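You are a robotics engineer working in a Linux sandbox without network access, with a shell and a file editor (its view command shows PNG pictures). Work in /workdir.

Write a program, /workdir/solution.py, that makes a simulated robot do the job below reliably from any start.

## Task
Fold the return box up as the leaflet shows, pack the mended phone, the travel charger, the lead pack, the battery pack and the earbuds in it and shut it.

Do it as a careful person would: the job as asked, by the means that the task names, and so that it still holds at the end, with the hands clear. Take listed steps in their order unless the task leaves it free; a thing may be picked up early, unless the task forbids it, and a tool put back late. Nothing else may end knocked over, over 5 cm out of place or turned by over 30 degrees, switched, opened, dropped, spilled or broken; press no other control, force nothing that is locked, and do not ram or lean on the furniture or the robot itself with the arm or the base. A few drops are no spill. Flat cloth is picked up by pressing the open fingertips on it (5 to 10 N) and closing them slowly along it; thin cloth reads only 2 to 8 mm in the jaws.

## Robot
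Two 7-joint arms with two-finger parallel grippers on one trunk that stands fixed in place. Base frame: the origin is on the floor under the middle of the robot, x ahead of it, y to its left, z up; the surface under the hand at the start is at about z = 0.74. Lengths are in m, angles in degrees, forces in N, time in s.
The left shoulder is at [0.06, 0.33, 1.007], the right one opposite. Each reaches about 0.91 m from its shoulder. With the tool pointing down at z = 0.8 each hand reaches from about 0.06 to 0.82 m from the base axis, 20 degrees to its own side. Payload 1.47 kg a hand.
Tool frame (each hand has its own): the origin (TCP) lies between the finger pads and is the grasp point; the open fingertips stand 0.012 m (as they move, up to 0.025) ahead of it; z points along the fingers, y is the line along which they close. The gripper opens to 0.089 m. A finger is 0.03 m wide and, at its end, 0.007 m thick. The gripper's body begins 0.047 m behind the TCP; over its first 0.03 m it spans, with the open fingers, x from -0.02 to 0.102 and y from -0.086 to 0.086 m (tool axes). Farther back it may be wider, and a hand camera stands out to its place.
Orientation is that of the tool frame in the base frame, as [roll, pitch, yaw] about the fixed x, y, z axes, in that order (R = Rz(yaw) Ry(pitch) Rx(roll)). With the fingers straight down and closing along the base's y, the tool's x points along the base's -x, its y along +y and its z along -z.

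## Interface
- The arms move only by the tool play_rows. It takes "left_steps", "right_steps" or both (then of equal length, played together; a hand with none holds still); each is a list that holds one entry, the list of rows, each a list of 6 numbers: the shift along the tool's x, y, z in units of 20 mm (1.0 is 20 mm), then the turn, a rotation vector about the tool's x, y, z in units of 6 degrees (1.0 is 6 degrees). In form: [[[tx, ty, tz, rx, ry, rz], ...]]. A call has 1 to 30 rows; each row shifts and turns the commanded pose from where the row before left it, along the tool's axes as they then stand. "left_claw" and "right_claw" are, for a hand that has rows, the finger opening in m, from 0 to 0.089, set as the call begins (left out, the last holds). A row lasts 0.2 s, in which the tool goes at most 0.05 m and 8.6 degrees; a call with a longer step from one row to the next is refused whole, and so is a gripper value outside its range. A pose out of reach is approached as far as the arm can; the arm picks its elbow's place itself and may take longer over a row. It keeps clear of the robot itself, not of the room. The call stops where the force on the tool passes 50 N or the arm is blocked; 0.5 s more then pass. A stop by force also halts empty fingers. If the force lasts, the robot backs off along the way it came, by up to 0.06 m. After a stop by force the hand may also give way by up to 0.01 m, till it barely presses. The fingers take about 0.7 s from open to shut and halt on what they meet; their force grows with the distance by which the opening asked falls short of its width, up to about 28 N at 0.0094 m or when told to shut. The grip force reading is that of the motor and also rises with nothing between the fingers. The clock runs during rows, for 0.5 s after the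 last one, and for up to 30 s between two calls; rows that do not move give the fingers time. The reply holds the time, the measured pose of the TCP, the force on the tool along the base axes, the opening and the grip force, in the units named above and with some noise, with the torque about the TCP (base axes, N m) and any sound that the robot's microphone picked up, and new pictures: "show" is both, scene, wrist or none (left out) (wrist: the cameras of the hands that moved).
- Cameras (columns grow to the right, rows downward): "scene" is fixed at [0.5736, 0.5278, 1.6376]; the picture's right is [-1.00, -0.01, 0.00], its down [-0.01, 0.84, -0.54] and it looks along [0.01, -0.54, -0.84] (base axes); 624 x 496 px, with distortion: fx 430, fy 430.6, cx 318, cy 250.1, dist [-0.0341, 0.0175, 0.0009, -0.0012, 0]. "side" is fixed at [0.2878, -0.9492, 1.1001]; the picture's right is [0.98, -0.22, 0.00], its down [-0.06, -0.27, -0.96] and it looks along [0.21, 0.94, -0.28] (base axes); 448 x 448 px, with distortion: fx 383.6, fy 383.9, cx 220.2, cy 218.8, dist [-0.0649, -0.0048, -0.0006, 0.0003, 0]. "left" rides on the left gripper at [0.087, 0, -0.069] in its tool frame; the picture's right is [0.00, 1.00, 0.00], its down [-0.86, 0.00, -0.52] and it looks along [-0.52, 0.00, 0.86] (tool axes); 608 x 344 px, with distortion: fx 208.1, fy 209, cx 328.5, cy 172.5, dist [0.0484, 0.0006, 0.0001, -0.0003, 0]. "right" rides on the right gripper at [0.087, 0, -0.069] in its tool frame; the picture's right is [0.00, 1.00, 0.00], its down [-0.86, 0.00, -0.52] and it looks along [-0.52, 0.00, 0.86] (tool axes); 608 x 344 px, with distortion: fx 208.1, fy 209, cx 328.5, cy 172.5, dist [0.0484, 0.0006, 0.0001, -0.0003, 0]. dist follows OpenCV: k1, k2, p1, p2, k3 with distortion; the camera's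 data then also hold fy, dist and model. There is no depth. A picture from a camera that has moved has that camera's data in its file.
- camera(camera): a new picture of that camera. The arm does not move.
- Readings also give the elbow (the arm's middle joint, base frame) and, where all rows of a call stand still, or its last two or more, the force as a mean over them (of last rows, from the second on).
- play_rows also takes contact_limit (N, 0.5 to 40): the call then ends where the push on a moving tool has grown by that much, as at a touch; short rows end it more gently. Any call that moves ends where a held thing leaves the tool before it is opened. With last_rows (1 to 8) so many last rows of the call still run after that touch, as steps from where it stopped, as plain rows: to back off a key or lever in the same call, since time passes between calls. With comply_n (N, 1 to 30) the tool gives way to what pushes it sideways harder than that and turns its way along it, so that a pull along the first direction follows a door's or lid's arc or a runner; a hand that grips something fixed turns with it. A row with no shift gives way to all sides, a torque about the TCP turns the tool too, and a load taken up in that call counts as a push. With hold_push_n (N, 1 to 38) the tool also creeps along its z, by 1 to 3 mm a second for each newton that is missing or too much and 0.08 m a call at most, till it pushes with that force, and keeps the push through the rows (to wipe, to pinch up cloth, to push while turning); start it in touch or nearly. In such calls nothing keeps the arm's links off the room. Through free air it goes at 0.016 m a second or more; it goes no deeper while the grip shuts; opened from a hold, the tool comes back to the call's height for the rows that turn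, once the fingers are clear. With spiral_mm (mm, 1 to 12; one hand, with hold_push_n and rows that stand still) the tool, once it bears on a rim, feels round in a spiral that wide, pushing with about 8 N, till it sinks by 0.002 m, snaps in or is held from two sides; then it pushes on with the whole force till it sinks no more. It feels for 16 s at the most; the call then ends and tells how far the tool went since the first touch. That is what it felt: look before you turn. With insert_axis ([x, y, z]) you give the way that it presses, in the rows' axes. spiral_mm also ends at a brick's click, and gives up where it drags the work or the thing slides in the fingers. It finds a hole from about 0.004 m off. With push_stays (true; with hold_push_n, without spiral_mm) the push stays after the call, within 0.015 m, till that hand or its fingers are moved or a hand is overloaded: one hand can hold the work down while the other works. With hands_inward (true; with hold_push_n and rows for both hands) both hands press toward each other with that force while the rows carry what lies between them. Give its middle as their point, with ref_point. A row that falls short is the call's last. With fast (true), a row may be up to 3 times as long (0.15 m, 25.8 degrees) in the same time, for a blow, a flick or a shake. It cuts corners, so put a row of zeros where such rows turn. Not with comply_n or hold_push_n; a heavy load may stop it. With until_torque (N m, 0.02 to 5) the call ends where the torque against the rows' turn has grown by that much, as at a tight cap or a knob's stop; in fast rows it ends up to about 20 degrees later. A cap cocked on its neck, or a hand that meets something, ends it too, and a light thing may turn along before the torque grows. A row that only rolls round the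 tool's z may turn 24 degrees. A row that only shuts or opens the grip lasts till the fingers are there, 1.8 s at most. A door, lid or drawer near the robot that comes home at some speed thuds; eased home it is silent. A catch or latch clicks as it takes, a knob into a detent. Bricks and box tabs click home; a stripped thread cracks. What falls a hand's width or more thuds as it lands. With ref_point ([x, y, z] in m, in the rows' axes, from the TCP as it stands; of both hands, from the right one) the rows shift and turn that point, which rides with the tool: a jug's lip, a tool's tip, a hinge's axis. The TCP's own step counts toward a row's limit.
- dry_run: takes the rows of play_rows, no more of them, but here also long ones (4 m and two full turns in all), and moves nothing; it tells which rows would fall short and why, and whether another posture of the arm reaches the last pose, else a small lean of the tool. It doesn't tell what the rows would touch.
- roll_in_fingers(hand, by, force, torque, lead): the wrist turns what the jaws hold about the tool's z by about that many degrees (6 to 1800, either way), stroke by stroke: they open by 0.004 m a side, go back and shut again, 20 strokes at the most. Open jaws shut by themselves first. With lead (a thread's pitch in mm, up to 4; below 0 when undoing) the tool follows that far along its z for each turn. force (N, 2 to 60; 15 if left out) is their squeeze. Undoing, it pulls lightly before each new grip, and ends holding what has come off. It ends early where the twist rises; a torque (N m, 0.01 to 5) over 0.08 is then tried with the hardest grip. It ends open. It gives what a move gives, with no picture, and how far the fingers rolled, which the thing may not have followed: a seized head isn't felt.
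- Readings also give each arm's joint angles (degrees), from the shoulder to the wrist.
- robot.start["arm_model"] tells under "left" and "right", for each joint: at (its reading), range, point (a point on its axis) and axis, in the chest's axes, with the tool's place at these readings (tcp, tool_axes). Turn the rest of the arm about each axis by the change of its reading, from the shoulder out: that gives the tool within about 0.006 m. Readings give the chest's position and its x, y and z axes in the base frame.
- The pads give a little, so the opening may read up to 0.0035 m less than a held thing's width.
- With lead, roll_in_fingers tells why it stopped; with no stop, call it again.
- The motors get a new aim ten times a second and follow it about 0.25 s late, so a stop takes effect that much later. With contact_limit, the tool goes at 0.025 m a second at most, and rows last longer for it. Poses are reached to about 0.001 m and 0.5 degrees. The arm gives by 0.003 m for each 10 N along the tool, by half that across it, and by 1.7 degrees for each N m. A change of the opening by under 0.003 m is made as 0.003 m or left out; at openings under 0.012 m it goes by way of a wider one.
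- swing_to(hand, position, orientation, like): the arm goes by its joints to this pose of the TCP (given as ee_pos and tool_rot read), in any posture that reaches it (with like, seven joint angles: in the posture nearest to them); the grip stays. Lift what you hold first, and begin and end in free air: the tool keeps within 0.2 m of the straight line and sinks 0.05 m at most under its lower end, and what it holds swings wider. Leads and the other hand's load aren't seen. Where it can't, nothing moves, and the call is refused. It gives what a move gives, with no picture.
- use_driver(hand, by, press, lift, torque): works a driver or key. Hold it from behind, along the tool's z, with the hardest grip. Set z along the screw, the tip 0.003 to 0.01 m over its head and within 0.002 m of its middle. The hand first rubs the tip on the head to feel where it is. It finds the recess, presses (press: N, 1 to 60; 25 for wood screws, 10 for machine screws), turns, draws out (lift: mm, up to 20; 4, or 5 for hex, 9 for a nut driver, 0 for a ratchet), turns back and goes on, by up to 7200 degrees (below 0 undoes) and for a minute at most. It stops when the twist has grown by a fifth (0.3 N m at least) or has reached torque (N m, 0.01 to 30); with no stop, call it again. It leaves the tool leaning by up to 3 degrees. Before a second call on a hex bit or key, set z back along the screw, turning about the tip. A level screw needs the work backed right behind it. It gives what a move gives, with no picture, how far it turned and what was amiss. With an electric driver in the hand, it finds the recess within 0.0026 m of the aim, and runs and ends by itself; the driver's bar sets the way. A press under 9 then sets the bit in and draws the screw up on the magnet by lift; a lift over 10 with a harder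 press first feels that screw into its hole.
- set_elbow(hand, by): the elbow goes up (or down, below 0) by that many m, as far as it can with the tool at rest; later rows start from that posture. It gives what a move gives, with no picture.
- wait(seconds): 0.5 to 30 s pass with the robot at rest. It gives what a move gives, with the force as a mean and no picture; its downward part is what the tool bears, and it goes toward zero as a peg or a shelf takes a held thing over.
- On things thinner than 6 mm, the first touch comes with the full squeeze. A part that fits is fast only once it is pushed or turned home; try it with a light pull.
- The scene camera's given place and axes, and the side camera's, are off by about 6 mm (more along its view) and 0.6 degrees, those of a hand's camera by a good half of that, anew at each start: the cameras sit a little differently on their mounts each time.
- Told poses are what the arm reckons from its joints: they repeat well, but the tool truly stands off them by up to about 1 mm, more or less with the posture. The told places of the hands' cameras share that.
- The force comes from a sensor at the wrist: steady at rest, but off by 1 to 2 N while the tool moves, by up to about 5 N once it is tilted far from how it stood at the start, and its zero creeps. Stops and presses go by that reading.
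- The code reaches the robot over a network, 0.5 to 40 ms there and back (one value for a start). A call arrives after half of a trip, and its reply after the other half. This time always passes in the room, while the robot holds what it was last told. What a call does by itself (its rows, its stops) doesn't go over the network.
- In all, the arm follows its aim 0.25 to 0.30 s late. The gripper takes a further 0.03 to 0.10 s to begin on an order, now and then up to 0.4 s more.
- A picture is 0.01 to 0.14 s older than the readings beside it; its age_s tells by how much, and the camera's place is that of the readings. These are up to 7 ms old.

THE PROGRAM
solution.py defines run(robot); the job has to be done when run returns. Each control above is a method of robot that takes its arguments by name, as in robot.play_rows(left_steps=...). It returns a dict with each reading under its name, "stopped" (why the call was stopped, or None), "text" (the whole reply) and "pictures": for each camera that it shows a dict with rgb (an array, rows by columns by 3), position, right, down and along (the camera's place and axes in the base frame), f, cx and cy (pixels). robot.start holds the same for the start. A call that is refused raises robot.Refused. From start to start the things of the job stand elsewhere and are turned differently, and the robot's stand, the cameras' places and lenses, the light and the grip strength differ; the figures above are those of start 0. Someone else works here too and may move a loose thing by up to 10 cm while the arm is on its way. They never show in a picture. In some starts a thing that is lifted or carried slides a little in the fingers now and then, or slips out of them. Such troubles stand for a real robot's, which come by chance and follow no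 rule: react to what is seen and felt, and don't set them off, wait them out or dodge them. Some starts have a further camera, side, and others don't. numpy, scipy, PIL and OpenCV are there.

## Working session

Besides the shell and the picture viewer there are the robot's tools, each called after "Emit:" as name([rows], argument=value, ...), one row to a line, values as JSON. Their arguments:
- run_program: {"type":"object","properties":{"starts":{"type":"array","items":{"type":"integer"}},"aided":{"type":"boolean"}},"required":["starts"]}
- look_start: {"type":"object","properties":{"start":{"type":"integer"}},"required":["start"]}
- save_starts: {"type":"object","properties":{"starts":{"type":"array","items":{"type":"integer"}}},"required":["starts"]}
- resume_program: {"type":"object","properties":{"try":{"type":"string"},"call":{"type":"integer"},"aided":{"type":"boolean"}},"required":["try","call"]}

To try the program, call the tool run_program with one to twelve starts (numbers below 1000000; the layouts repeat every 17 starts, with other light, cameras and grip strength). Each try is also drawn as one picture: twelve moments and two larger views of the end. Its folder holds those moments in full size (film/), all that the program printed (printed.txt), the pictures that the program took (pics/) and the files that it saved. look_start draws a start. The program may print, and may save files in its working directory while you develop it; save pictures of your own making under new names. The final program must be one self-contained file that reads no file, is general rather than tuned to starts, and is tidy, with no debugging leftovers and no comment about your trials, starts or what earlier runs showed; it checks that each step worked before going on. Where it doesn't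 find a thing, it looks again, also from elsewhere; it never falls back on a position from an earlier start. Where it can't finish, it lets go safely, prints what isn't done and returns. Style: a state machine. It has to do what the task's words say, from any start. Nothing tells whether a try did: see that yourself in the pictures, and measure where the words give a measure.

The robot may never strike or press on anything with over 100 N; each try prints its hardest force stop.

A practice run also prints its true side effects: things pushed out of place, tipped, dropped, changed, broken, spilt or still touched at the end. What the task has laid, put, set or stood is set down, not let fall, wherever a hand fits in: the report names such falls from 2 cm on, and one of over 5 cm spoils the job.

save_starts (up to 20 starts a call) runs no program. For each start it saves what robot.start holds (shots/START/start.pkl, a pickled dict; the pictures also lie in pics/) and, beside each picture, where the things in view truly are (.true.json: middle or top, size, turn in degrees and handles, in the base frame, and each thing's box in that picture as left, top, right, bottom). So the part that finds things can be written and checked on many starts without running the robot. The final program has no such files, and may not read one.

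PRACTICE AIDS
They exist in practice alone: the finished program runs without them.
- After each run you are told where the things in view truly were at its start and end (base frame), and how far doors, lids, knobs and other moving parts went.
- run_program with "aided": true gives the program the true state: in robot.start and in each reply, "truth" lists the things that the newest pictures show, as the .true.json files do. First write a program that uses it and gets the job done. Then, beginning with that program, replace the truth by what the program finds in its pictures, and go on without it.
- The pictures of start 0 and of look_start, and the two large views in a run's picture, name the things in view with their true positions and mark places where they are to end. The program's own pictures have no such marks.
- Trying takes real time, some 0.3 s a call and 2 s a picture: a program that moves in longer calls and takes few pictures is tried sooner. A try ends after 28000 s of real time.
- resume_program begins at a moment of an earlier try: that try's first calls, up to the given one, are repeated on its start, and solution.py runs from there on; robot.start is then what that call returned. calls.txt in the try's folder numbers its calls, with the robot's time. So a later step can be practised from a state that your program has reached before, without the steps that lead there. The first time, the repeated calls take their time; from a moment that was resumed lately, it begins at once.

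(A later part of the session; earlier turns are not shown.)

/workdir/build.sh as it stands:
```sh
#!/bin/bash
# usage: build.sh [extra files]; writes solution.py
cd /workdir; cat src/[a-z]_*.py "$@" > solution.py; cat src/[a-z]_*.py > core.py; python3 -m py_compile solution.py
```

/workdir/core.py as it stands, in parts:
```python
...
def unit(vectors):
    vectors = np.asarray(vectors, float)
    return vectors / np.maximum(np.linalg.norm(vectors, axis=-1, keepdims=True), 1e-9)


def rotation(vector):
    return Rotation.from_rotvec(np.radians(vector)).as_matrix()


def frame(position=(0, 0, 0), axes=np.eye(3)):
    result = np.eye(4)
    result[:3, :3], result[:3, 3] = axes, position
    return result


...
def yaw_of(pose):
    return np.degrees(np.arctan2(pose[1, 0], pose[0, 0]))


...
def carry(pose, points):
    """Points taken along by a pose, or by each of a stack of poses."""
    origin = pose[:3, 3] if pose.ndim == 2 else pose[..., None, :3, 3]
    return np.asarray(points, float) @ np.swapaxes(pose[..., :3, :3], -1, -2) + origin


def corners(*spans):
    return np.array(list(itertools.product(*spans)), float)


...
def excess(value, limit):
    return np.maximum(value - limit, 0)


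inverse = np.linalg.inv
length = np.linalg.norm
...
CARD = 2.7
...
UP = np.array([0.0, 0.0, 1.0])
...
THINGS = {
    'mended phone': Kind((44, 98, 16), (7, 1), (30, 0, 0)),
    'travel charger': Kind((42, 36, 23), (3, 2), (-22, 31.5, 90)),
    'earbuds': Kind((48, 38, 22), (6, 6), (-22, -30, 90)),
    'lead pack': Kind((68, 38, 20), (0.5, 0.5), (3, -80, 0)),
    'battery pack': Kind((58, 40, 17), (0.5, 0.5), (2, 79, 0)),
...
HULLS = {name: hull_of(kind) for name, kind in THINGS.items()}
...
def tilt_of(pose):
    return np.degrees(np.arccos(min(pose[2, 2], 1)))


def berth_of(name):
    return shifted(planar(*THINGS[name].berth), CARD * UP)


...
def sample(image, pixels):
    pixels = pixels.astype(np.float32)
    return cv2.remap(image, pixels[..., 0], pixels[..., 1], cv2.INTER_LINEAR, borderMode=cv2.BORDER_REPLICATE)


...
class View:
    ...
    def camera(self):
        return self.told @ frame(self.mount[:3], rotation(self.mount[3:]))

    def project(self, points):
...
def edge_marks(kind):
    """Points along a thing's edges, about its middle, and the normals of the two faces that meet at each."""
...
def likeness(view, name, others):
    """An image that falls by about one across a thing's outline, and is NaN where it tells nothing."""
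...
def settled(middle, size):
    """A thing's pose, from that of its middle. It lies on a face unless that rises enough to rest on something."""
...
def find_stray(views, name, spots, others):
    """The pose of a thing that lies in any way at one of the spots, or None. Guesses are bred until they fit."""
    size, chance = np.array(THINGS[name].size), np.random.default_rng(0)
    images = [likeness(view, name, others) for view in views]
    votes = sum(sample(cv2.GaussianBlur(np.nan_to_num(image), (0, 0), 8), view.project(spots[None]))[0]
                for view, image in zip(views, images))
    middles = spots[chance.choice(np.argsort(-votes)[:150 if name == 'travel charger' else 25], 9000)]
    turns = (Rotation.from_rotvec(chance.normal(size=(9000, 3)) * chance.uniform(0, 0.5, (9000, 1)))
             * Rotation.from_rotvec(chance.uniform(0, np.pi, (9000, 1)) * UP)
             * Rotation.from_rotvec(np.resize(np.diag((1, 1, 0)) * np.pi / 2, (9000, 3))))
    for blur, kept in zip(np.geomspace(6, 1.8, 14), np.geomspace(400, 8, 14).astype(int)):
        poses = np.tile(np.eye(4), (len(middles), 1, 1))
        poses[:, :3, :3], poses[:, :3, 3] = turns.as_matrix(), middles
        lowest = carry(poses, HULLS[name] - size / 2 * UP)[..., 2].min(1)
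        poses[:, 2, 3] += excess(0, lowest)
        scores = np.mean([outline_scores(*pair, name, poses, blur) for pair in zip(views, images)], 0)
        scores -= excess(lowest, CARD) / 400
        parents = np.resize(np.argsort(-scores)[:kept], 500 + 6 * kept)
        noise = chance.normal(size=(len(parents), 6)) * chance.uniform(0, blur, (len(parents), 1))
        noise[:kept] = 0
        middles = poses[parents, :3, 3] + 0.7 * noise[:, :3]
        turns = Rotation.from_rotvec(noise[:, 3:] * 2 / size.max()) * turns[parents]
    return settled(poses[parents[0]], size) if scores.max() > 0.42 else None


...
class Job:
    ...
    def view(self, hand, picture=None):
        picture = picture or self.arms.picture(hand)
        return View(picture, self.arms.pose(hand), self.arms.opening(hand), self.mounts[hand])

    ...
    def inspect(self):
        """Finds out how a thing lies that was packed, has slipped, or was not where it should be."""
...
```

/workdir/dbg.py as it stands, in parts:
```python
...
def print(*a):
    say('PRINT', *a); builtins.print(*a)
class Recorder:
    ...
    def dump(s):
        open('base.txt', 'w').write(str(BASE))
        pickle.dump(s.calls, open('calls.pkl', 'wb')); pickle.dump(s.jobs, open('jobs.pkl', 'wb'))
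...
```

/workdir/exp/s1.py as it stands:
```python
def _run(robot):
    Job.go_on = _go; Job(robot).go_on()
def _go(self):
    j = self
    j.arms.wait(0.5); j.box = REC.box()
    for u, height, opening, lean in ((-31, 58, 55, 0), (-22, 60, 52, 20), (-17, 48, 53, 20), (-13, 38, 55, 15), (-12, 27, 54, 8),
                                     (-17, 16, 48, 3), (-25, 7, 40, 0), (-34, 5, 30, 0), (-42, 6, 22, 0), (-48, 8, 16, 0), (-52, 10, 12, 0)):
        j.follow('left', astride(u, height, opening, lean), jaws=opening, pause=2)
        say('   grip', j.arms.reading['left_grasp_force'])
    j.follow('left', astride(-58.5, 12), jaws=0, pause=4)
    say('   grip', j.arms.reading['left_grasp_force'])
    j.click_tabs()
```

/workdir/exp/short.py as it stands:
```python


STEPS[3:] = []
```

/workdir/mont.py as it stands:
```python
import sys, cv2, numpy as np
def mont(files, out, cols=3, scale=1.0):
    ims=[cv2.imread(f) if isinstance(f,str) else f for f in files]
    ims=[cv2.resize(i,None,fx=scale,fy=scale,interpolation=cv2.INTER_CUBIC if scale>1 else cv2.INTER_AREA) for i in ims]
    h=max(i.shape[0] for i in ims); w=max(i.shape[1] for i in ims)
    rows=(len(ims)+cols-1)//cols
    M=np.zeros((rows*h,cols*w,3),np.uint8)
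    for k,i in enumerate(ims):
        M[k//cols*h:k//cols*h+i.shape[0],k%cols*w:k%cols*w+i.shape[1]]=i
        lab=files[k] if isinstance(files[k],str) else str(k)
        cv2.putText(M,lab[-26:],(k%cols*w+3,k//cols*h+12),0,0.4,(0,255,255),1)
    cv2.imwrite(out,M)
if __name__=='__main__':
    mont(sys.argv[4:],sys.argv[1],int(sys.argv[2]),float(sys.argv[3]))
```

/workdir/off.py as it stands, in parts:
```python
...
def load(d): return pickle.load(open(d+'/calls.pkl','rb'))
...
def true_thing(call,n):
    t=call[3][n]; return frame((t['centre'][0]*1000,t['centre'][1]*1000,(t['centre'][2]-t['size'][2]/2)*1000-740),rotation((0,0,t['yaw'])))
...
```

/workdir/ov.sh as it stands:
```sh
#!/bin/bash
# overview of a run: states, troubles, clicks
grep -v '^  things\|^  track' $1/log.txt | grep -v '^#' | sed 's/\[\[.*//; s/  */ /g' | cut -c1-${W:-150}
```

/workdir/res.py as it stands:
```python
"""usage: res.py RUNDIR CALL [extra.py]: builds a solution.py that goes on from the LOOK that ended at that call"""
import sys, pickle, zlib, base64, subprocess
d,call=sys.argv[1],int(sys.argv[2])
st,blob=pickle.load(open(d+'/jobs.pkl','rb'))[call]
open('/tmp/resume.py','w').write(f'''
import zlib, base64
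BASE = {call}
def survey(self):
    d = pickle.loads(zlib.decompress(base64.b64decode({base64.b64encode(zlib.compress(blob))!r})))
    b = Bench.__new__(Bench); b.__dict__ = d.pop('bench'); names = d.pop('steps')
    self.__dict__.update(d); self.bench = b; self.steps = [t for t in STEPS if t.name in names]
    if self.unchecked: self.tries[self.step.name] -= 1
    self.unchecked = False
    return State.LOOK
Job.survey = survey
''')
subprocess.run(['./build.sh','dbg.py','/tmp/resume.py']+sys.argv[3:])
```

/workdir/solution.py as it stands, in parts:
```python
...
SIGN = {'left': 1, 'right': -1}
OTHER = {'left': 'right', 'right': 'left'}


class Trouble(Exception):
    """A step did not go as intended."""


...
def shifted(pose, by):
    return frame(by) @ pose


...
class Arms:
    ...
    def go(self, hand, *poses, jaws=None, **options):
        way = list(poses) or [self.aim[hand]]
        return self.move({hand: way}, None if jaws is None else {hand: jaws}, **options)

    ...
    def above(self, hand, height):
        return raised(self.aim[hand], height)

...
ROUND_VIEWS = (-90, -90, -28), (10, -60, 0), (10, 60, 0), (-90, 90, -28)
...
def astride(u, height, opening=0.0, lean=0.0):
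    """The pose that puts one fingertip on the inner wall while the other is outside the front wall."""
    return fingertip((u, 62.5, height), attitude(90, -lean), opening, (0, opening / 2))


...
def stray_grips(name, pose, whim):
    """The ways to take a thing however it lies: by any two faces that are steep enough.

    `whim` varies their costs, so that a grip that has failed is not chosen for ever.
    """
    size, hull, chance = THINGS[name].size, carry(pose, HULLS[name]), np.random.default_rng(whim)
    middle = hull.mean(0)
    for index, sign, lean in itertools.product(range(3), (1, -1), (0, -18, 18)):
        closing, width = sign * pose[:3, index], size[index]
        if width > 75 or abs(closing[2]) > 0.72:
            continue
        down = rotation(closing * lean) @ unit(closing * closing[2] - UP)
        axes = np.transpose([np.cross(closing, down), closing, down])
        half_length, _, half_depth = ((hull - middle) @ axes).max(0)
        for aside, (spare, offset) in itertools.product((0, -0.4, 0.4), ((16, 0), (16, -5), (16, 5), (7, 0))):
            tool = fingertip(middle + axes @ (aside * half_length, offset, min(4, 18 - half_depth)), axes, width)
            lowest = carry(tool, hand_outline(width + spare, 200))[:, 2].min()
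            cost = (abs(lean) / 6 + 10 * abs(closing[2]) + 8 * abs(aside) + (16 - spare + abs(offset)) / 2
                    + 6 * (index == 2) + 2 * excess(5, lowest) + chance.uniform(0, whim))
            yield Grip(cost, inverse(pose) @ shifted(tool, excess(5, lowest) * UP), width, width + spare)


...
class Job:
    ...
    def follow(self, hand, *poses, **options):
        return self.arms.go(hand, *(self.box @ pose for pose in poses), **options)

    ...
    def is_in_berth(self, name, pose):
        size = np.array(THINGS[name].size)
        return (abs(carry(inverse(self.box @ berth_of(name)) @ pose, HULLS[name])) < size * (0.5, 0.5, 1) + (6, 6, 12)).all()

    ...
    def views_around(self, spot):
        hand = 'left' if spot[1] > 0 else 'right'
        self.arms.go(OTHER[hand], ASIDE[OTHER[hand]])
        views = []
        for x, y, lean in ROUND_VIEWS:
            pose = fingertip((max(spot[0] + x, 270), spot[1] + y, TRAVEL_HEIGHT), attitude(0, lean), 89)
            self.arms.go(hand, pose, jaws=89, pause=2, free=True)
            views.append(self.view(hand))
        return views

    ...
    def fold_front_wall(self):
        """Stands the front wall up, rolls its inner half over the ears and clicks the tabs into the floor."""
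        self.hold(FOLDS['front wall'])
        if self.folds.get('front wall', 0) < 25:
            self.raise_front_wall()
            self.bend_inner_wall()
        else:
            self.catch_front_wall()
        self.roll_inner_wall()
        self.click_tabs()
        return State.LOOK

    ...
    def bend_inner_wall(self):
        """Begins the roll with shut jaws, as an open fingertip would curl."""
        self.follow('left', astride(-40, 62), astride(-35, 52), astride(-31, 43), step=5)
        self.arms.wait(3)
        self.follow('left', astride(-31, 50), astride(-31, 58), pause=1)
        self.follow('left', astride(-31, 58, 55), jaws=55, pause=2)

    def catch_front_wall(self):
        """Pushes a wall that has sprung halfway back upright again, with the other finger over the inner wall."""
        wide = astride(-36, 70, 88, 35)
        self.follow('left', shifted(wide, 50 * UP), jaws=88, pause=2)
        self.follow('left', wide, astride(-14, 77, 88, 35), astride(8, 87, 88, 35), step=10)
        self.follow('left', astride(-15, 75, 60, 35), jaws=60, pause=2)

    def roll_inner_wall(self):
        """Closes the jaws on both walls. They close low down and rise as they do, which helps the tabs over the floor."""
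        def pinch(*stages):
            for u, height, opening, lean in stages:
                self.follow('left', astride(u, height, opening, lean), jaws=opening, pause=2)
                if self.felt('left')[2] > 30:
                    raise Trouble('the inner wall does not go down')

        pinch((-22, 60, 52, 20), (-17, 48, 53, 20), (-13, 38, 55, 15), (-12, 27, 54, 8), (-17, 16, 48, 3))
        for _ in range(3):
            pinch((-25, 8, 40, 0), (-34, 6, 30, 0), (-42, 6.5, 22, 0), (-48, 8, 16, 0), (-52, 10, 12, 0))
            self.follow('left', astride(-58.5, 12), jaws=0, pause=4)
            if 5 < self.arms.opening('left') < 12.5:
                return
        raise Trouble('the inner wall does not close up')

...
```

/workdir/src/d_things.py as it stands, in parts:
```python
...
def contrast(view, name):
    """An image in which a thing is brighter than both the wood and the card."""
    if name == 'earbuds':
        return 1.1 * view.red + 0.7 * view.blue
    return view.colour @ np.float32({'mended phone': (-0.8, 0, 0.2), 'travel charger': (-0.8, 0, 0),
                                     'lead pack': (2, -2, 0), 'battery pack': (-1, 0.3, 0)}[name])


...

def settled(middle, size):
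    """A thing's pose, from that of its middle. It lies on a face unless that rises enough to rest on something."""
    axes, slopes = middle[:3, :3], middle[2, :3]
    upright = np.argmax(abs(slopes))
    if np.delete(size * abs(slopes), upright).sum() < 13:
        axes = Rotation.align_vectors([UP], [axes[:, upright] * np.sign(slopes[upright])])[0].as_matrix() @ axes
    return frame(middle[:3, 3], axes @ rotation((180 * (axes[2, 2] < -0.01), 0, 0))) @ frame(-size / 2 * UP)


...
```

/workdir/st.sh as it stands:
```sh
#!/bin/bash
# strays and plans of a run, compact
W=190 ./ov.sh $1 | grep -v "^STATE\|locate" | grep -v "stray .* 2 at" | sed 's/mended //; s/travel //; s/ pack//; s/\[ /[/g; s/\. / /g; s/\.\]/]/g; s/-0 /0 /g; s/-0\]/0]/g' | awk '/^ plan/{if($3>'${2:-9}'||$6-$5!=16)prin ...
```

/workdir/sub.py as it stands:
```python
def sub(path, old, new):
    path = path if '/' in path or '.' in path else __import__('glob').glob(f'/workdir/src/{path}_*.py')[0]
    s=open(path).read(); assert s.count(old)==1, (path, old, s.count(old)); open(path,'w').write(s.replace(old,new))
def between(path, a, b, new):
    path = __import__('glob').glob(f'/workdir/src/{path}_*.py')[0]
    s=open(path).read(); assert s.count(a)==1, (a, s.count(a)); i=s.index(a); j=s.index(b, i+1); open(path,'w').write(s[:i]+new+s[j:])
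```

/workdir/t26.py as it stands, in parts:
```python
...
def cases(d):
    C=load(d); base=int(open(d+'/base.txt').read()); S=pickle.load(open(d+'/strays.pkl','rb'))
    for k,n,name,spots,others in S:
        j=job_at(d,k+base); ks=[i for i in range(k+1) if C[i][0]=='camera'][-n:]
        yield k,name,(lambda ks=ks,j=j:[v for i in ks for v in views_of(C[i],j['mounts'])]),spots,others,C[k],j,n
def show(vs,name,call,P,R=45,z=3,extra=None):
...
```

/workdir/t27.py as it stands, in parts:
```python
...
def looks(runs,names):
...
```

View /workdir/v/a.png

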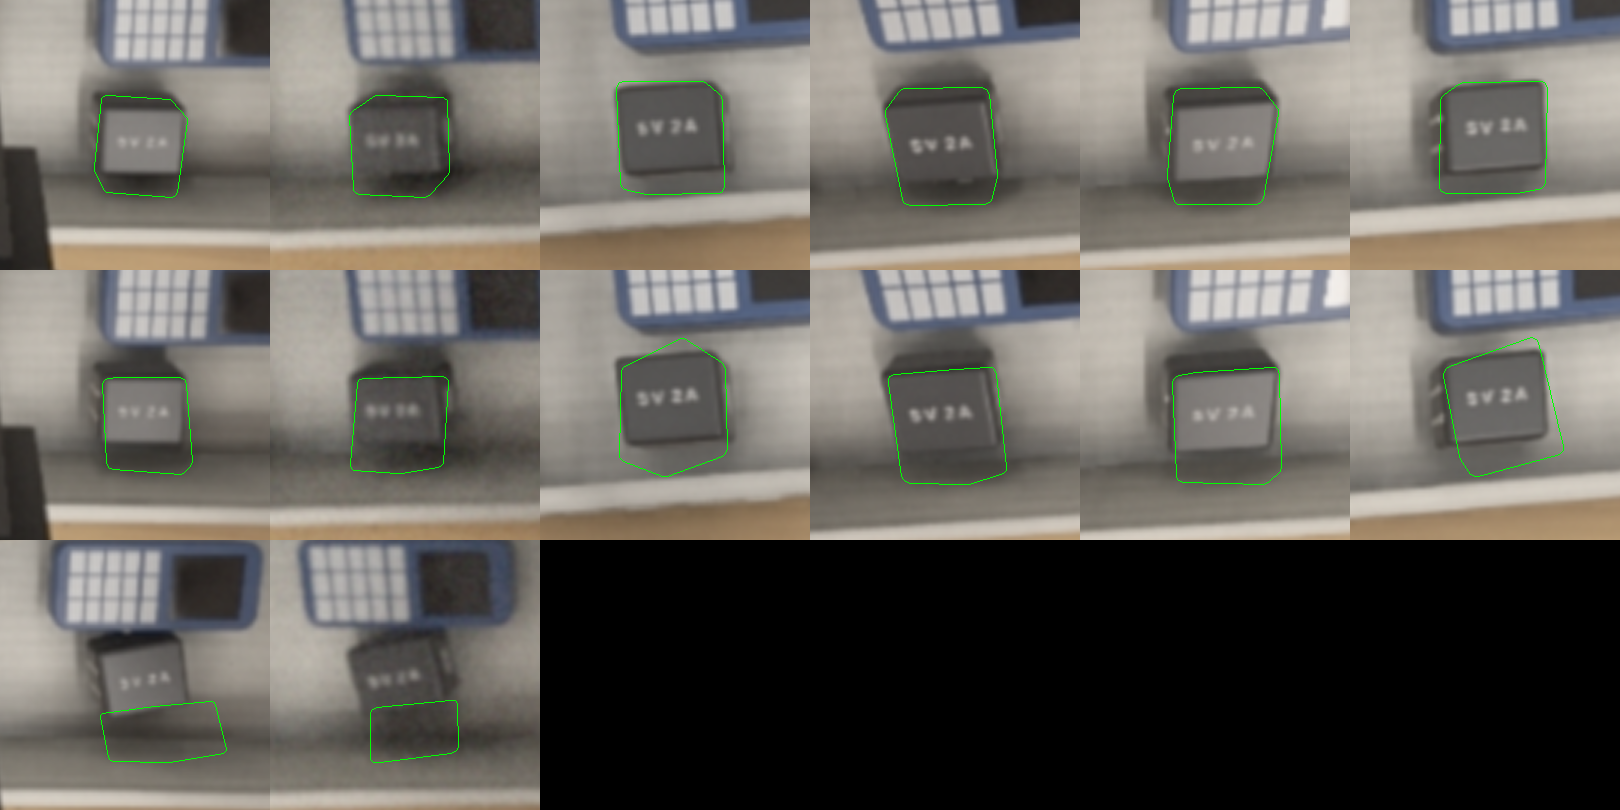

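```bash
cd /workdir && cat t27.py | head -30; cat > t29.py <<'EOF'
from t26 import *
import glob
def collect():
    S=[]
    for d in ['runs/055_start108']+sorted(glob.glob('runs/057_start*')):
        try: cs=list(cases(d))
        except FileNotFoundError: continue
        seen=set()
        for i,(k,name,vs,spots,others,call,j,n) in enumerate(cs):
            if name!='travel charger' or n!=6: continue
            key=tuple(np.round(np.array(call[3][name]['centre'])*300))
            if key in seen: continue
            seen.add(key); S.append((d[-3:]+':'+str(i),name,vs(),spots,others,{'truth':call[3][name]},j['box']))
    return S
if __name__=='__main__':
    S=collect(); pickle.dump(S,open('/tmp/charger.pkl','wb')); print([ (s[0],s[5]['truth']['tilt']) for s in S])
EOF
python t29.py
```

```text
from t26 import *
import re
def err(name,call,P):
    if P is None: return 'NONE'
    t=call[3][name]; c=np.array(t['centre'])*1000-(0,0,740); tt=min(t['tilt'],180-t['tilt'])
    return '%s%s/%.0f'%((carry(P,HULLS[name]).mean(0)-c).round().astype(int),'y%.0f'%((yaw_of(P)-t['yaw']+90)%180-90) if tt<40 else '',tilt_of(P)-tt)
def looks(runs,names):
    for d in runs:
        C=load(d); L=open(d+'/log.txt').read().split('\n')
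        for i,l in enumerate(L):
            m=re.match(r'  placed (.*?) \[.*\] (\S+) ',l)
            if not m or float(m.group(2))>25 or m.group(1) not in names: continue
            name=m.group(1); k=int(re.search(r'call (\d+)',next(l for l in L[i:] if l.startswith('STATE'))).group(1)); j=job_at(d,k)
            vs=[v for kk in (k-1,k) for v in views_of(C[kk],j['mounts'])]
            spots=lattice(((-120,120),(-120,120),(8,64)),7)+j['things'][name][:3,3]*(1,1,0)
            yield name,vs,spots[j['bench'].is_free(spots)],{n:p for n,p in j['things'].items() if n!=name},C[k]
if __name__=='__main__':
    cs=list(cases('runs/055_start108'))
    S=[(cs[i][1],cs[i][2](),cs[i][3],cs[i][4],cs[i][5]) for i in (10,12,16,17,18,22,34,46,58,70)]+list(looks(['runs/054_start%d'%s for s in (107,108,111,112,113)]+['runs/053_start109'],['travel charger']))
    for core.FLIP,core.CAP in ((0.7,0.6),(1,0.6),(0.5,1),(1,0.35)):
        print(core.FLIP,core.CAP,' '.join(f'{len(vs)}:'+err(name,call,find_stray(vs,name,spots,others))+'(%.2f)'%core.SCORE for name,vs,spots,others,call in S).replace('  ',' '))
[('108:10', 90), ('108:12', 0), ('108:14', 180), ('108:16', 180), ('108:18', 180), ('108:20', 180), ('108:22', 180), ('108:24', 180), ('108:26', 180), ('108:30', 180), ('108:36', 174), ('108:62', 180), ('108:66', 177), ('102:2', 0), ('102:4', 0), ('114:2', 0), ('114:4', 0), ('114:6', 0), ('116:2', 0), ('117:2', 0), ('118:2', 0), ('118:4', 0)]
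```

```bash
cd /workdir && cat > t30.py <<'EOF'
import sys, pickle, core, inspect
from core import *
from off import Bench
S=pickle.load(open('/tmp/charger.pkl','rb'))
P=dict(k=0,end=1.8,cap=1,flip=2,nan=0.25)
def outline_scores(view, image, name, poses, blur):
    points, first, second = edge_marks(THINGS[name])
    rays = carry(inverse(poses), view.camera[None, :3, 3]) - points
    a, b = np.sum(rays * first, -1, keepdims=True), np.sum(rays * second, -1, keepdims=True)
    normals, on_rim = unit(np.sign(b) * (b * first - a * second)), a * b < 0
    points = points + normals * on_rim * THINGS[name].rounding[1]
    at=lambda o:sample(image, view.project(carry(poses, points + normals * o)))
    steps=at(-blur)-at(blur)
    if P['k']:
        wide=at(-3*blur)-at(3*blur)
        steps=np.sign(steps)*excess(abs(steps),P['k']*excess(np.sign(steps)*(wide-steps),0)/2)
    steps=np.clip(steps/P['cap'],-1,1)
    steps, counted = np.maximum(steps, -steps / (1 + (P['flip']-1)*on_rim[..., 0])), np.maximum(a, b) > 0
    return np.mean(np.nan_to_num(steps, nan=P['nan']), 1, where=counted[..., 0])
src=inspect.getsource(core.find_stray).replace('np.geomspace(6, 1.8, 14)',"np.geomspace(6, P['end'], 14)").replace("return settled(poses[parents[0]], size) if scores.max() > 0.42 else None","return settled(poses[parents[0]], size), scores.max()")
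exec(src)
def run_all(ids=None):
    out=[];good=0
    for i,(tag,name,vs,spots,others,t,box) in enumerate(S):
        if tag in('108:14','108:20','108:24','108:26'): continue
        t=t['truth']; Q,sc=find_stray(vs,name,spots,others); c=np.array(t['centre'])*1000-(0,0,740); tt=min(t['tilt'],180-t['tilt'])
        e=length(carry(Q,HULLS[name]).mean(0)-c); dy=abs((yaw_of(Q)-t['yaw']+90)%180-90) if tt<40 else 0; dt=abs(tilt_of(Q)-tt)
        ok=e<4.5 and dy<10 and dt<12; good+=ok
        out.append('%.0f'%e+('' if ok else '!y%.0ft%.0f'%(dy,dt))+'(%.0f)'%(100*sc))
    return good,' '.join(out)
if __name__=='__main__':
    base=dict(P)
    for v in sys.argv[1:]:
        P.clear(); P.update(base); P.update(eval('dict(%s)'%v)); print(v,*run_all(),flush=True)
EOF
(python t30.py "" "k=1" "end=1.1" "k=1,cap=0.5" > /tmp/o1 &  python t30.py "k=1,cap=0.5,end=1.2" "k=1,cap=0.3,flip=1" "k=2,cap=0.4,flip=1.3" "cap=0.4,end=1,flip=1" > /tmp/o2; wait; cat /tmp/o1 /tmp/o2)
```

```text
 13 2(73) 2(77) 2(66) 1(79) 1(80) 2(62) 3(80) 2(78) 2(80) 12!y1t0(48) 1(65) 6!y87t0(54) 12!y90t33(51) 20!y13t0(41) 2(68) 1(62) 5!y87t0(55) 0(61)
k=1 14 1(68) 2(70) 2(54) 1(72) 1(73) 2(51) 3(75) 2(72) 1(73) 12!y1t0(32) 1(48) 1(50) 12!y86t31(36) 20!y12t0(27) 6!y87t16(49) 2(46) 2(44) 2(43)
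end=1.1 12 1(63) 2(60) 1(54) 1(62) 2(63) 2(51) 3(64) 2(61) 2(64) 1(48) 3!y85t0(42) 9!y0t0(36) 12!y88t33(37) 21!y3t45(28) 8!y89t18(47) 1(47) 5!y86t0(40) 1(44)
k=1,cap=0.5 13 1(87) 2(89) 2(67) 1(90) 1(91) 1(66) 3(93) 2(92) 1(91) 11!y2t0(48) 2(62) 3(63) 12!y0t0(48) 17!y12t41(38) 4(67) 1(66) 5!y1t20(59) 4!y2t17(59)
k=1,cap=0.5,end=1.2 16 1(76) 1(75) 1(60) 1(74) 1(74) 2(57) 3(78) 1(75) 2(75) 10!y2t0(33) 1(54) 2(56) 1(53) 16!y10t37(26) 4(53) 1(51) 1(49) 3(46)
k=1,cap=0.3,flip=1 9 1(92) 2(93) 2(76) 1(93) 2(96) 2(74) 3(96) 2(96) 1(94) 12!y1t0(64) 6!y4t23(66) 6!y5t22(72) 11!y1t0(62) 18!y4t26(53) 8!y3t25(69) 9!y8t29(63) 7!y3t23(66) 7!y4t23(63)
k=2,cap=0.4,flip=1.3 13 1(82) 2(84) 1(63) 2(85) 1(86) 2(61) 3(91) 2(88) 1(86) 9!y2t0(44) 4!y5t17(53) 4(60) 7!y2t33(43) 11!y7t31(37) 3(65) 1(59) 5!y1t19(44) 4(54)
cap=0.4,end=1,flip=1 11 1(90) 2(91) 2(83) 1(92) 1(92) 1(80) 3(93) 2(90) 2(93) 9!y90t23(72) 8!y2t26(63) 11!y88t27(74) 9!y90t25(72) 18!y5t29(54) 3(86) 10!y88t27(69) 5!y89t0(72) 0(81)
```

```bash
cd /workdir && cat > t31.py <<'EOF'
from t30 import *
from t26 import show
P.update(k=1,cap=0.5,end=1.2)
rows=[]
for tag,name,vs,spots,others,t,box in S:
    if tag not in ('102:2','114:6','117:2'): continue
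    t=t['truth']; c=np.array(t['centre'])*1000-(0,0,740)
    Q,sc=find_stray(vs,name,spots,others); images=[likeness(v,name,others) for v in vs]
    poses=np.array([frame(c+d[:3],rotation((0,0,t['yaw']+d[3]))) for d in corners(*[np.linspace(-2,2,5)]*3,(-3,0,3))])
    s=np.array([outline_scores(v,im,name,poses,1.2) for v,im in zip(vs,images)]); b=s.mean(0).argmax()
    print(tag,round(sc,2),'true',s.mean(0).max().round(2),s[:,b].round(2),poses[b][:3,3]-c)
    rows.append(show(vs,name,{3:{name:t}},Q,R=40,z=3))
cv2.imwrite('v/a.png',np.vstack(rows))
EOF
python t31.py
```

```text
102:2 0.33 true 0.5 [0.5 0.6 0.3 0.5 0.6 0.6] [ 0.  0. -1.]
114:6 0.26 true 0.48 [0.4 0.4 0.6 0.4 0.5 0.6] [ 2. -1.  0.]
117:2 0.51 true 0.5 [0.4 0.5 0.4 0.5 0.6 0.6] [ 1. -1. -1.]
```

View /workdir/v/a.png

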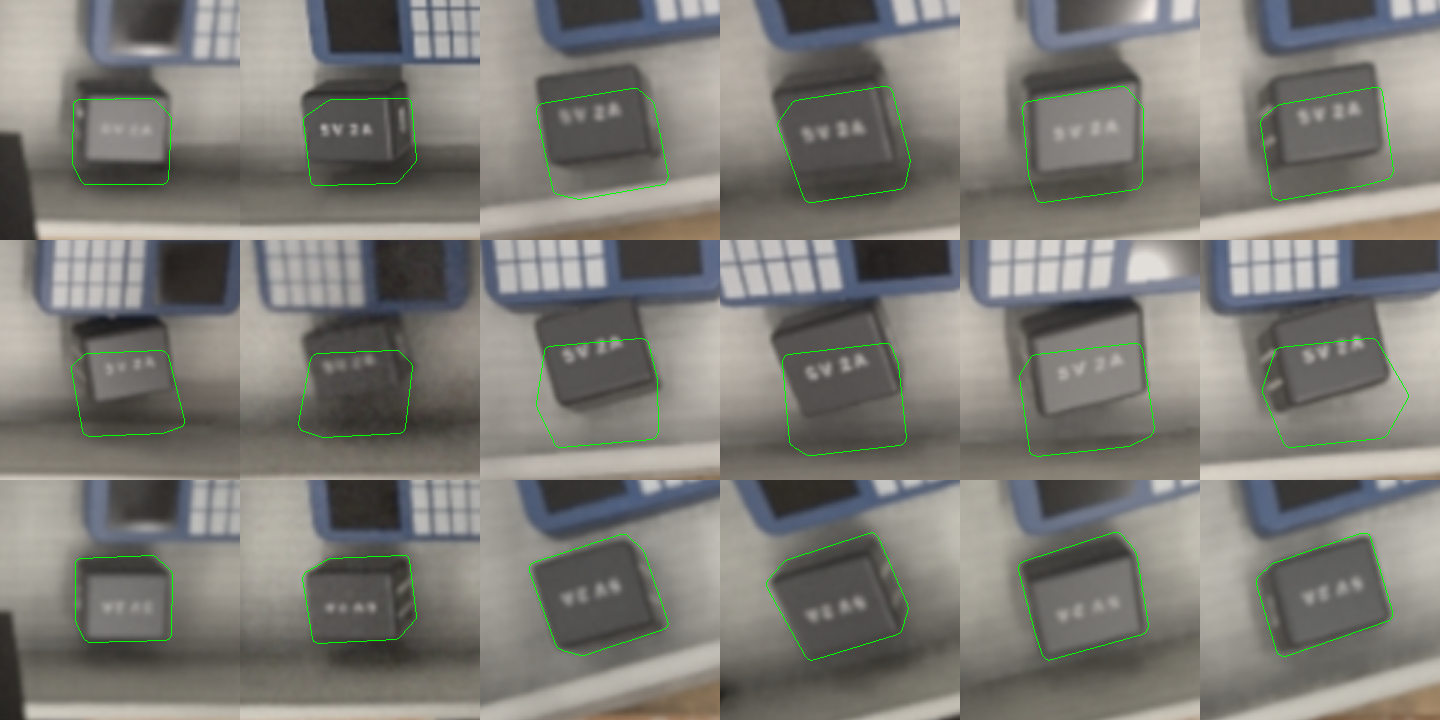

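```bash
cd /workdir && cat > t32.py <<'EOF'
import t30, sys, time
from t30 import *
P.update(k=1,cap=0.5,end=1.2,start=3,n=9000,top=150,flat=0,noise=1,gen=14,kept=400,base=500)
def find_stray(views, name, spots, others):
    size, chance = np.array(THINGS[name].size), np.random.default_rng(P.get('seed',0)); n=P['n']
    images = [likeness(view, name, others) for view in views]
    votes = sum(sample(cv2.GaussianBlur(np.nan_to_num(image), (0, 0), 8), view.project(spots[None]))[0]
                for view, image in zip(views, images))
    middles = spots[chance.choice(np.argsort(-votes)[:P['top']], n)] + chance.uniform(-4,4,(n,3))
    flat = np.arange(n)[:,None] < P['flat']*n
    turns = (Rotation.from_rotvec(chance.normal(size=(n, 3)) * chance.uniform(0, 0.5, (n, 1)) * ~flat)
             * Rotation.from_rotvec(chance.uniform(0, np.pi, (n, 1)) * UP)
             * Rotation.from_rotvec(np.resize(np.diag((1, 1, 0)) * np.pi / 2, (n, 3))))
    middles[:,2:]*=~flat
    for blur, kept in zip(np.geomspace(P['start'], P['end'], P['gen']), np.geomspace(P['kept'], 8, P['gen']).astype(int)):
        poses = np.tile(np.eye(4), (len(middles), 1, 1))
        poses[:, :3, :3], poses[:, :3, 3] = turns.as_matrix(), middles
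        lowest = carry(poses, HULLS[name] - size / 2 * UP)[..., 2].min(1)
        poses[:, 2, 3] += excess(1, lowest)
        scores = np.mean([outline_scores(*pair, name, poses, blur) for pair in zip(views, images)], 0)
        scores -= excess(lowest, CARD) / 400
        parents = np.resize(np.argsort(-scores)[:kept], P['base'] + 6 * kept)
        noise = chance.normal(size=(len(parents), 6)) * chance.uniform(0, blur*P['noise'], (len(parents), 1))
        noise[:kept] = 0
        middles = poses[parents, :3, 3] + 0.7 * noise[:, :3]
        turns = Rotation.from_rotvec(noise[:, 3:] * 2 / size.max()) * turns[parents]
    return settled(poses[parents[0]], size), scores.max()
t30.find_stray=find_stray
if __name__=='__main__':
    base=dict(P)
    for v in sys.argv[1:]:
        t=time.time(); P.clear(); P.update(base); P.update(eval('dict(%s)'%v)); print(v,*run_all(),'%.0fs'%((time.time()-t)/18),flush=True)
EOF
(python t32.py "" "flat=0.5" "flat=0.5,start=2,noise=2"  > /tmp/o1 &  python t32.py "flat=0.5,start=2.5,noise=1.6,top=300,n=15000" "flat=0.5,start=2,noise=2,end=1.4,cap=0.7" "start=2,noise=2.5" > /tmp/o2; wait; cat /tmp/o1 /tmp/o2)
```

```text
 13 2(68) 2(68) 1(60) 2(67) 2(67) 1(57) 2(71) 2(67) 1(68) 6!y87t16(43) 10!y90t29(47) 31!y36t60(42) 2(53) 15!y86t0(29) 26!y1t90(36) 2(51) 1(49) 1(49) 2s
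flat=0.5 18 2(68) 3(63) 1(60) 2(66) 2(67) 2(57) 2(70) 2(67) 1(68) 0(52) 0(54) 2(56) 2(53) 2(50) 1(59) 1(51) 1(49) 1(49) 2s
flat=0.5,start=2,noise=2 17 2(68) 13!y2t90(45) 1(60) 2(66) 2(67) 1(57) 2(71) 2(67) 1(67) 1(52) 1(54) 1(57) 1(54) 2(50) 1(59) 1(51) 1(49) 1(49) 2s
flat=0.5,start=2.5,noise=1.6,top=300,n=15000 18 2(68) 2(68) 1(60) 2(67) 2(68) 1(57) 2(70) 2(66) 1(68) 0(51) 1(54) 2(56) 1(54) 2(50) 2(59) 1(51) 1(49) 1(49) 3s
flat=0.5,start=2,noise=2,end=1.4,cap=0.7 17 2(66) 13!y2t90(43) 1(57) 2(66) 2(66) 1(54) 2(69) 2(66) 1(68) 1(49) 0(51) 2(54) 2(51) 2(48) 1(55) 1(48) 1(46) 1(45) 2s
start=2,noise=2.5 15 2(68) 2(66) 1(60) 2(66) 2(66) 2(57) 2(70) 2(66) 1(67) 1(51) 10!y90t30(47) 31!y30t59(42) 1(54) 14!y43t60(33) 1(59) 1(51) 1(49) 1(49) 2s
```

```bash
cd /workdir && cat > e1.py <<'EOF'
from sub import *
between('d','def outline_scores','def settled','''def outline_scores(view, image, name, poses, blur):
    """How well a thing's outline follows an image, for each of many poses of its middle.

    The charger is as dark as a shadow, or glints, so any step on any of its edges counts if it is sharp.
    """
    points, first, second = edge_marks(THINGS[name])
    rays = carry(inverse(poses), view.camera[None, :3, 3]) - points
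    a, b = np.sum(rays * first, -1, keepdims=True), np.sum(rays * second, -1, keepdims=True)
    normals, on_rim = unit(np.sign(b) * (b * first - a * second)), a * b < 0
    points = points + normals * on_rim * THINGS[name].rounding[1]

    def step_over(reach):
        return np.subtract(*(sample(image, view.project(carry(poses, points + normals * out))) for out in (-reach, reach)))

    steps, counted = step_over(blur), on_rim
    if name == 'travel charger':
        sharp = np.clip(3 * abs(steps) - np.sign(steps) * step_over(3 * blur), 0, np.minimum(2 * abs(steps), 1))
        steps, counted = sharp / (1 + (on_rim[..., 0] & (steps < 0))), np.maximum(a, b) > 0
    return np.mean(np.nan_to_num(steps, nan=0.25), 1, where=counted[..., 0])


''')
s=open('src/d_things.py').read(); i=s.index('def find_stray')
open('src/d_things.py','w').write(s[:i]+'''def guesses_at(spots, chance):
    """Middles and turns of a thing at the spots. Every other one lies on a face, and is yet to be lifted onto the bench."""
    count = len(spots)
    aslant = np.arange(count)[:, None] % 2
    turns = (Rotation.from_rotvec(chance.normal(size=(count, 3)) * chance.uniform(0, 0.5, (count, 1)) * aslant)
             * Rotation.from_rotvec(chance.uniform(0, np.pi, (count, 1)) * UP)
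             * Rotation.from_rotvec(np.resize(np.diag((1, 1, 0)) * np.pi / 2, (count, 3))))
    return (spots + chance.uniform(-4, 4, (count, 3))) * np.where(aslant, 1, 1 - UP), turns


def find_stray(views, name, spots, others):
    """The pose of a thing that lies in any way at one of the spots, or None. Guesses are bred until they fit."""
    size, chance = np.array(THINGS[name].size), np.random.default_rng(0)
    images = [likeness(view, name, others) for view in views]
    votes = sum(sample(cv2.GaussianBlur(np.nan_to_num(image), (0, 0), 8), view.project(spots[None]))[0]
                for view, image in zip(views, images))
    count, coarse, fine = (300, 2.7, 1.2) if name == 'travel charger' else (25, 6, 1.8)
    middles, turns = guesses_at(spots[chance.choice(np.argsort(-votes)[:count], 15000)], chance)
    for blur, kept in zip(np.geomspace(coarse, fine, 14), np.geomspace(400, 8, 14).astype(int)):
        poses = np.tile(np.eye(4), (len(middles), 1, 1))
        poses[:, :3, :3], poses[:, :3, 3] = turns.as_matrix(), middles
        lowest = carry(poses, HULLS[name] - size / 2 * UP)[..., 2].min(1)
        poses[:, 2, 3] += excess(1, lowest)
        scores = np.mean([outline_scores(*pair, name, poses, blur) for pair in zip(views, images)], 0)
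        scores -= excess(lowest, CARD) / 400
        parents = np.resize(np.argsort(-scores)[:kept], 500 + 6 * kept)
        noise = chance.normal(size=(len(parents), 6)) * chance.uniform(0, kept ** 0.25 + 0.5, (len(parents), 1))
        noise[:kept] = 0
        middles = poses[parents, :3, 3] + 0.7 * noise[:, :3]
        turns = Rotation.from_rotvec(noise[:, 3:] * 2 / size.max()) * turns[parents]
    return settled(poses[parents[0]], size) if scores.max() > 0.42 else None
''')
EOF
python e1.py && ./build.sh && cat > t28.py <<'EOF'
import sys, inspect
from t27 import *
exec(inspect.getsource(core.find_stray).replace("return settled(poses[parents[0]], size) if scores.max() > 0.42 else None","return settled(poses[parents[0]], size), scores.max()"))
def line(name,vs,spots,others,t):
    Q,sc=find_stray(vs,name,spots,others); c=np.array(t['centre'])*1000-(0,0,740); tt=min(t['tilt'],180-t['tilt'])
    e=length(carry(Q,HULLS[name]).mean(0)-c); dy=abs((yaw_of(Q)-t['yaw']+90)%180-90) if tt<40 else 0; dt=abs(tilt_of(Q)-tt)
    return '%d:%.0f'%(len(vs),e)+('' if e<4.5 and dy<10 and dt<12 else '!y%.0ft%.0f'%(dy,dt))+'(%.0f)'%(100*sc)
cs=list(cases('runs/055_start108'))
if sys.argv[1]=='0':
    print('charger',*[line(name,vs,spots,others,t['truth']) for tag,name,vs,spots,others,t,box in pickle.load(open('/tmp/charger.pkl','rb'))])
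    for n,ids in (('travel charger',(0,1,3,5,7,8)),('mended phone',(10,12,18)),('earbuds',(1,5,10,16)),('lead pack',(1,5,10,72)),('battery pack',(1,5,10,72))):
        out=[]
        for i in ids:
            k,name,vs,spots,others,call,j,m=cs[i]; o={**others,name:true_thing(call,name)}; o.pop(n,None); out.append('%d:%.2f'%(m,find_stray(vs(),n,spots,o)[1]))
        print('absent',n,*out)
else:
    S=[(cs[i][1],cs[i][2](),cs[i][3],cs[i][4],cs[i][5]) for i in (0,1,3,4,5,7,8,71,72,74,76)]+list(looks(['runs/054_start%d'%s for s in (107,108,111,112,113)]+['runs/057_start%d'%s for s in (102,116,117,118)],THINGS))
    for n in THINGS: print(n,*[line(name,vs,spots,others,call[3][name]) for name,vs,spots,others,call in S if name==n])
EOF
(python t28.py 0 > /tmp/o1 & python t28.py 1 > /tmp/o2; wait; cat /tmp/o1 /tmp/o2)
```

```text
charger 6:2(68) 6:2(68) 6:2(72) 6:1(60) 6:2(67) 6:2(59) 6:2(66) 6:2(59) 6:2(70) 6:2(57) 6:2(70) 6:2(66) 6:1(68) 6:1(52) 6:1(54) 6:2(56) 6:1(53) 6:3(50) 6:2(59) 6:2(51) 6:1(49) 6:1(49)
absent travel charger 2:0.37 6:0.35 6:0.25 6:0.29 6:0.27 2:0.40
absent mended phone 6:0.73 6:0.26 6:0.24
absent earbuds 6:0.16 6:0.16 6:0.15 6:0.17
absent lead pack 6:0.24 6:0.57 6:0.21 6:0.35
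absent battery pack 6:0.12 6:0.45 6:0.08 6:0.21
mended phone 2:1(62) 6:1(67) 6:2(48) 2:23!y5t27(52) 6:2(46) 6:2(47) 2:1(65) 2:1(71) 2:1(71) 2:2(70) 2:1(73) 2:1(70) 2:1(66) 2:2(69) 1:8!y1t12(69) 1:9!y2t13(76)
travel charger 2:1(53) 2:2(57) 2:2(54) 2:1(54) 2:34!y61t61(50) 2:1(61) 2:3(58) 2:2(58) 2:2(53) 2:33!y59t60(52) 2:1(47)
earbuds 2:5!y0t0(57) 6:3(62) 6:4(57) 6:4(56) 2:3(69) 2:1(53) 2:2(64) 2:2(56) 2:1(57) 2:1(56) 2:3(58) 2:0(76) 2:3(74)
lead pack 2:4(70) 2:4(70) 2:3(66) 1:39!y89t90(73) 2:15!y2t72(63) 2:4(66) 1:39!y64t90(74) 2:6!y2t0(68) 2:6!y1t0(70)
battery pack 2:6!y3t0(64) 2:2(59) 2:4(67) 2:3(67) 2:2(59) 2:7!y3t13(66) 2:8!y4t0(63) 1:5!y2t0(80)
```

```bash
cd /workdir && cat > t33.py <<'EOF'
import sys
from t27 import *
exec(inspect.getsource(core.find_stray).replace("return settled(poses[parents[0]], size) if scores.max() > 0.42 else None","return settled(poses[parents[0]], size), scores.max()")) if (inspect:=__import__('inspect')) else 0
for d in sys.argv[1:]:
    out=[]
    for k,name,vs,spots,others,call,j,n in list(cases(d))[:14]:
        Q,sc=find_stray(vs(),name,spots,others); t=call[3][name]; c=np.array(t['centre'])*1000-(0,0,740); size=np.array(THINGS[name].size)
        over=(abs(carry(inverse(j['box']@berth_of(name))@Q,HULLS[name]))-size*(0.5,0.5,1)).max(0)
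        out.append('%s%d e%.0f o%s(%.0f)'%(name[:4],n,length(carry(Q,HULLS[name]).mean(0)-c),','.join('%.0f'%x for x in over),100*sc))
    print(d[-3:],' | '.join(out))
EOF
(python t33.py runs/057_start102 runs/057_start116 > /tmp/o1 & python t33.py runs/057_start117 runs/057_start118 > /tmp/o2; wait; cat /tmp/o1 /tmp/o2); ./st.sh runs/057_start102 | cut -c1-110; ./st.sh runs/057_start118 | cut -c1-110
```

```text
102 mend2 e1 o0,1,1(66) | trav2 e1 o1,1,0(61) | trav6 e1 o1,1,-1(52) | trav2 e2 o1,4,1(57) | trav6 e1 o0,2,-1(54) | earb2 e1 o2,1,-1(56) | earb6 e1 o2,0,-0(72) | lead2 e4 o2,1,4(66) | batt2 e4 o19,326,1(67) | batt6 e2 o19,326,-1(77) | batt2 e3 o3,2,2(59)
116 mend2 e2 o1,1,1(69) | trav2 e2 o0,3,2(58) | trav6 e2 o1,3,1(59) | earb2 e3 o0,2,1(57) | earb6 e2 o1,1,1(65) | lead2 e16 o8,8,28(63) | lead6 e4 o2,2,4(59) | batt2 e7 o6,5,13(66) | batt6 e3 o1,2,2(66)
117 mend2 e3 o2,3,1(69) | trav2 e2 o1,3,-1(53) | trav6 e2 o1,3,-1(51) | earb2 e1 o0,2,0(76) | lead2 e5 o4,4,5(68) | batt2 e8 o5,5,6(63)
118 mend2 e1 o2,2,1(68) | trav2 e33 o9,32,32(54) | trav6 e1 o0,2,-1(49) | trav2 e2 o3,2,1(45) | trav6 e1 o0,2,-0(49) | earb2 e3 o2,2,3(74) | lead2 e6 o2,1,5(70) | batt2 e5 o2,3,5(60)
 stray charger 6 at [-20 33 14] tilt 0 e[-12 -2 0] dyaw 1 tilt 0
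 stray charger 6 at [-23 32 14] tilt 0 e[1 0 0] dyaw 1 tilt 0
 stray earbuds 6 at [-22 -31 14] tilt 0 e[1 0 0] dyaw 0 tilt 0
PRINT PACK (packing): the load left the fingers
 stray battery 6 at [-16 -243 8] tilt 0 e[0 1 2] dyaw 0 tilt 0
 plan charger 14 left 42 58 [586.4 226.4 89 ] [-1 -14 0] [480 -240 89] [-1 -14 0]
 plan charger 14 left 42 58 [673.6 219.4 80.2] [-10 -14 2] [480 -240 80.2] [-10 -14 2]
 stray charger 6 at [-23 33 14] tilt 0 e[-3 0 4] dyaw -87 tilt 0
 stray charger 6 at [-23 32 14] tilt 0 e[0 0 0] dyaw 0 tilt 0
```

```bash
cd /workdir && cat > e1.py <<'EOF'
from sub import *
sub('h','''        else:
            self.catch_front_wall()
        self.roll_inner_wall()''','''        elif self.tries['pressing the tabs'] or self.tries['front wall'] % 2:
            self.straddle_front_wall()
        else:
            self.follow('left', astride(-125, 62), astride(-50, 62), step=10)
            self.bend_inner_wall()
        self.roll_inner_wall()''')
between('h','    def catch_front_wall','    def roll_inner_wall','''    def straddle_front_wall(self):
        """Pushes a curled wall that has sprung back upright again, with the other finger over the inner wall."""
        wide = astride(-16, 70, 88, 22)
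        self.arms.go('left', self.arms.above('left', 100), jaws=88)
        self.follow('left', shifted(wide, 50 * UP), wide, astride(2, 70, 88, 22), step=20)

''')
sub('a','''class Trouble(Exception):''','''CHANCE = np.random.default_rng(0)


class Trouble(Exception):''')
sub('a','''OTHER = {'left': 'right', 'right': 'left'}


CHANCE''','''OTHER = {'left': 'right', 'right': 'left'}
CHANCE''')
s=open('src/d_things.py').read()
s=s.replace("def guesses_at(spots, chance)","def guesses_at(spots)").replace("size, chance = np.array(THINGS[name].size), np.random.default_rng(0)","size = np.array(THINGS[name].size)").replace("15000)], chance)","15000)])").replace('chance.','CHANCE.')
open('src/d_things.py','w').write(s)
sub('g','''    size, hull, chance = THINGS[name].size, carry(pose, HULLS[name]), np.random.default_rng(whim)''','''    size, hull = THINGS[name].size, carry(pose, HULLS[name])''')
sub('g','chance.uniform','CHANCE.uniform')
sub('h','''        for x, y, lean in ROUND_VIEWS:''','''        for x, y, lean in ROUND_VIEWS + CHANCE.uniform(-1, 1, (4, 3)) * (15, 20, 0):''')
EOF
python e1.py && python res.py runs/057_start115 133 exp/short.py && cp solution.py /tmp/s1.py
```

```text
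(no output)
```

Emit:
resume_program(try="057_start115", call=133, aided=true)

```text
start 115: the program ran to its end; ended at 304 s after 40 calls; force stops 0; side effects: none; picture: runs/059_start115/film.png
truly, at the start (base frame, m): return box middle [0.431, 0.002, 0.741], turned -101.0 degrees; mended phone middle [0.443, 0.259, 0.748], turned 40.0 degrees; return box inside top [0.432, 0.002, 0.743], turned -101.0 degrees; travel charger middle [0.646, 0.231, 0.751], turned 168.0 degrees; lead pack middle [0.543, -0.28, 0.75], turned -176.0 degrees; battery pack middle [0.404, -0.321, 0.748], turned -42.0 degrees; earbuds middle [0.478, -0.21, 0.751], turned -35.0 degrees; return box leaflet middle [0.707, -0.404, 0.873], turned -94.0 degrees; return box right back ear middle [0.489, -0.146, 0.741], turned to 0.0 degrees (shut 90.0, open 0.0); return box right lid wing middle [0.573, -0.151, 0.741], turned to 0.0 degrees (shut 90.0, open 0.0); return box left front ear middle [0.37, 0.151, 0.741], turned to -0.0 degrees (shut 90.0, open 0.0); return box right side middle [0.406, -0.131, 0.741], turned to 0.0 degrees (shut 90.0, open 0.0); return box left side middle [0.456, 0.135, 0.741], turned to 0.0 degrees (shut 90.0, open 0.0); return box front wall middle [0.347, 0.018, 0.741], turned to -0.0 degrees (shut 90.0, open 0.0); return box wall top middle [0.32, 0.023, 0.741], turned to -0.0 degrees (shut 90.0, open 0.0); return box inner wall middle [0.294, 0.028, 0.741], turned to -0.0 degrees (shut 90.0, open 0.0)
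truly, at the end (base frame, m): return box middle [0.434, 0.005, 0.742], turned -102.0 degrees; mended phone middle [0.443, 0.259, 0.748], turned 40.0 degrees; return box inside top [0.436, 0.004, 0.743], turned -102.0 degrees; travel charger middle [0.646, 0.231, 0.751], turned 168.0 degrees; lead pack middle [0.543, -0.28, 0.75], turned -176.0 degrees; battery pack middle [0.404, -0.321, 0.748], turned -42.0 degrees; earbuds middle [0.478, -0.21, 0.751], turned -35.0 degrees; shallow cell frame middle [0.403, 0.425, 0.746], turned -90.0 degrees; power bank lid middle [0.49, 0.425, 0.751], turned -90.0 degrees; return box right side middle [0.411, -0.105, 0.765], turned to 89.1 degrees (shut 90.0, open 0.0); return box left side middle [0.457, 0.114, 0.765], turned to 89.1 degrees (shut 90.0, open 0.0); power bank sleeve middle [0.58, 0.425, 0.781], turned -90.0 degrees; return box left front ear middle [0.394, 0.098, 0.765], turned to 89.6 degrees (shut 90.0, open 0.0); return box right back ear middle [0.477, -0.092, 0.765], turned to 82.6 degrees (shut 90.0, open 0.0); return box right front ear middle [0.36, -0.064, 0.765], turned to 89.6 degrees (shut 90.0, open 0.0); return box right lid wing middle [0.573, -0.151, 0.742], turned to 0.1 degrees (shut 90.0, open 0.0)
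truly, parts that move: return box right back ear turns from 90 (shut) to 0 (open) degrees: 0 at the start, -27.9 to 144 on the way, 82.6 at the end; return box right lid wing turns from 90 (shut) to 0 (open) degrees: 0 at the start, 0 to 0.1 on the way, 0.1 at the end; return box left front ear turns from 90 (shut) to 0 (open) degrees: -0 at the start, -32.4 to 148.1 on the way, 89.6 at the end; return box right side turns from 90 (shut) to 0 (open) degrees: 0 at the start, 0 to 146.6 on the way, 89.1 at the end; return box left side turns from 90 (shut) to 0 (open) degrees: 0 at the start, 0 to 147.7 on the way, 89.1 at the end; return box front wall turns from 90 (shut) to 0 (open) degrees: -0 at the start, -0.1 to 91.1 on the way, 89.4 at the end; return box wall top turns from 90 (shut) to 0 (open) degrees: -0 at the start, -0.8 to 86 on the way, 86 at the end; return box inner wall turns from 90 (shut) to 0 (open) degrees: -0 at the start, -1.4 to 121.4 on the way, 93.1 at the end
```

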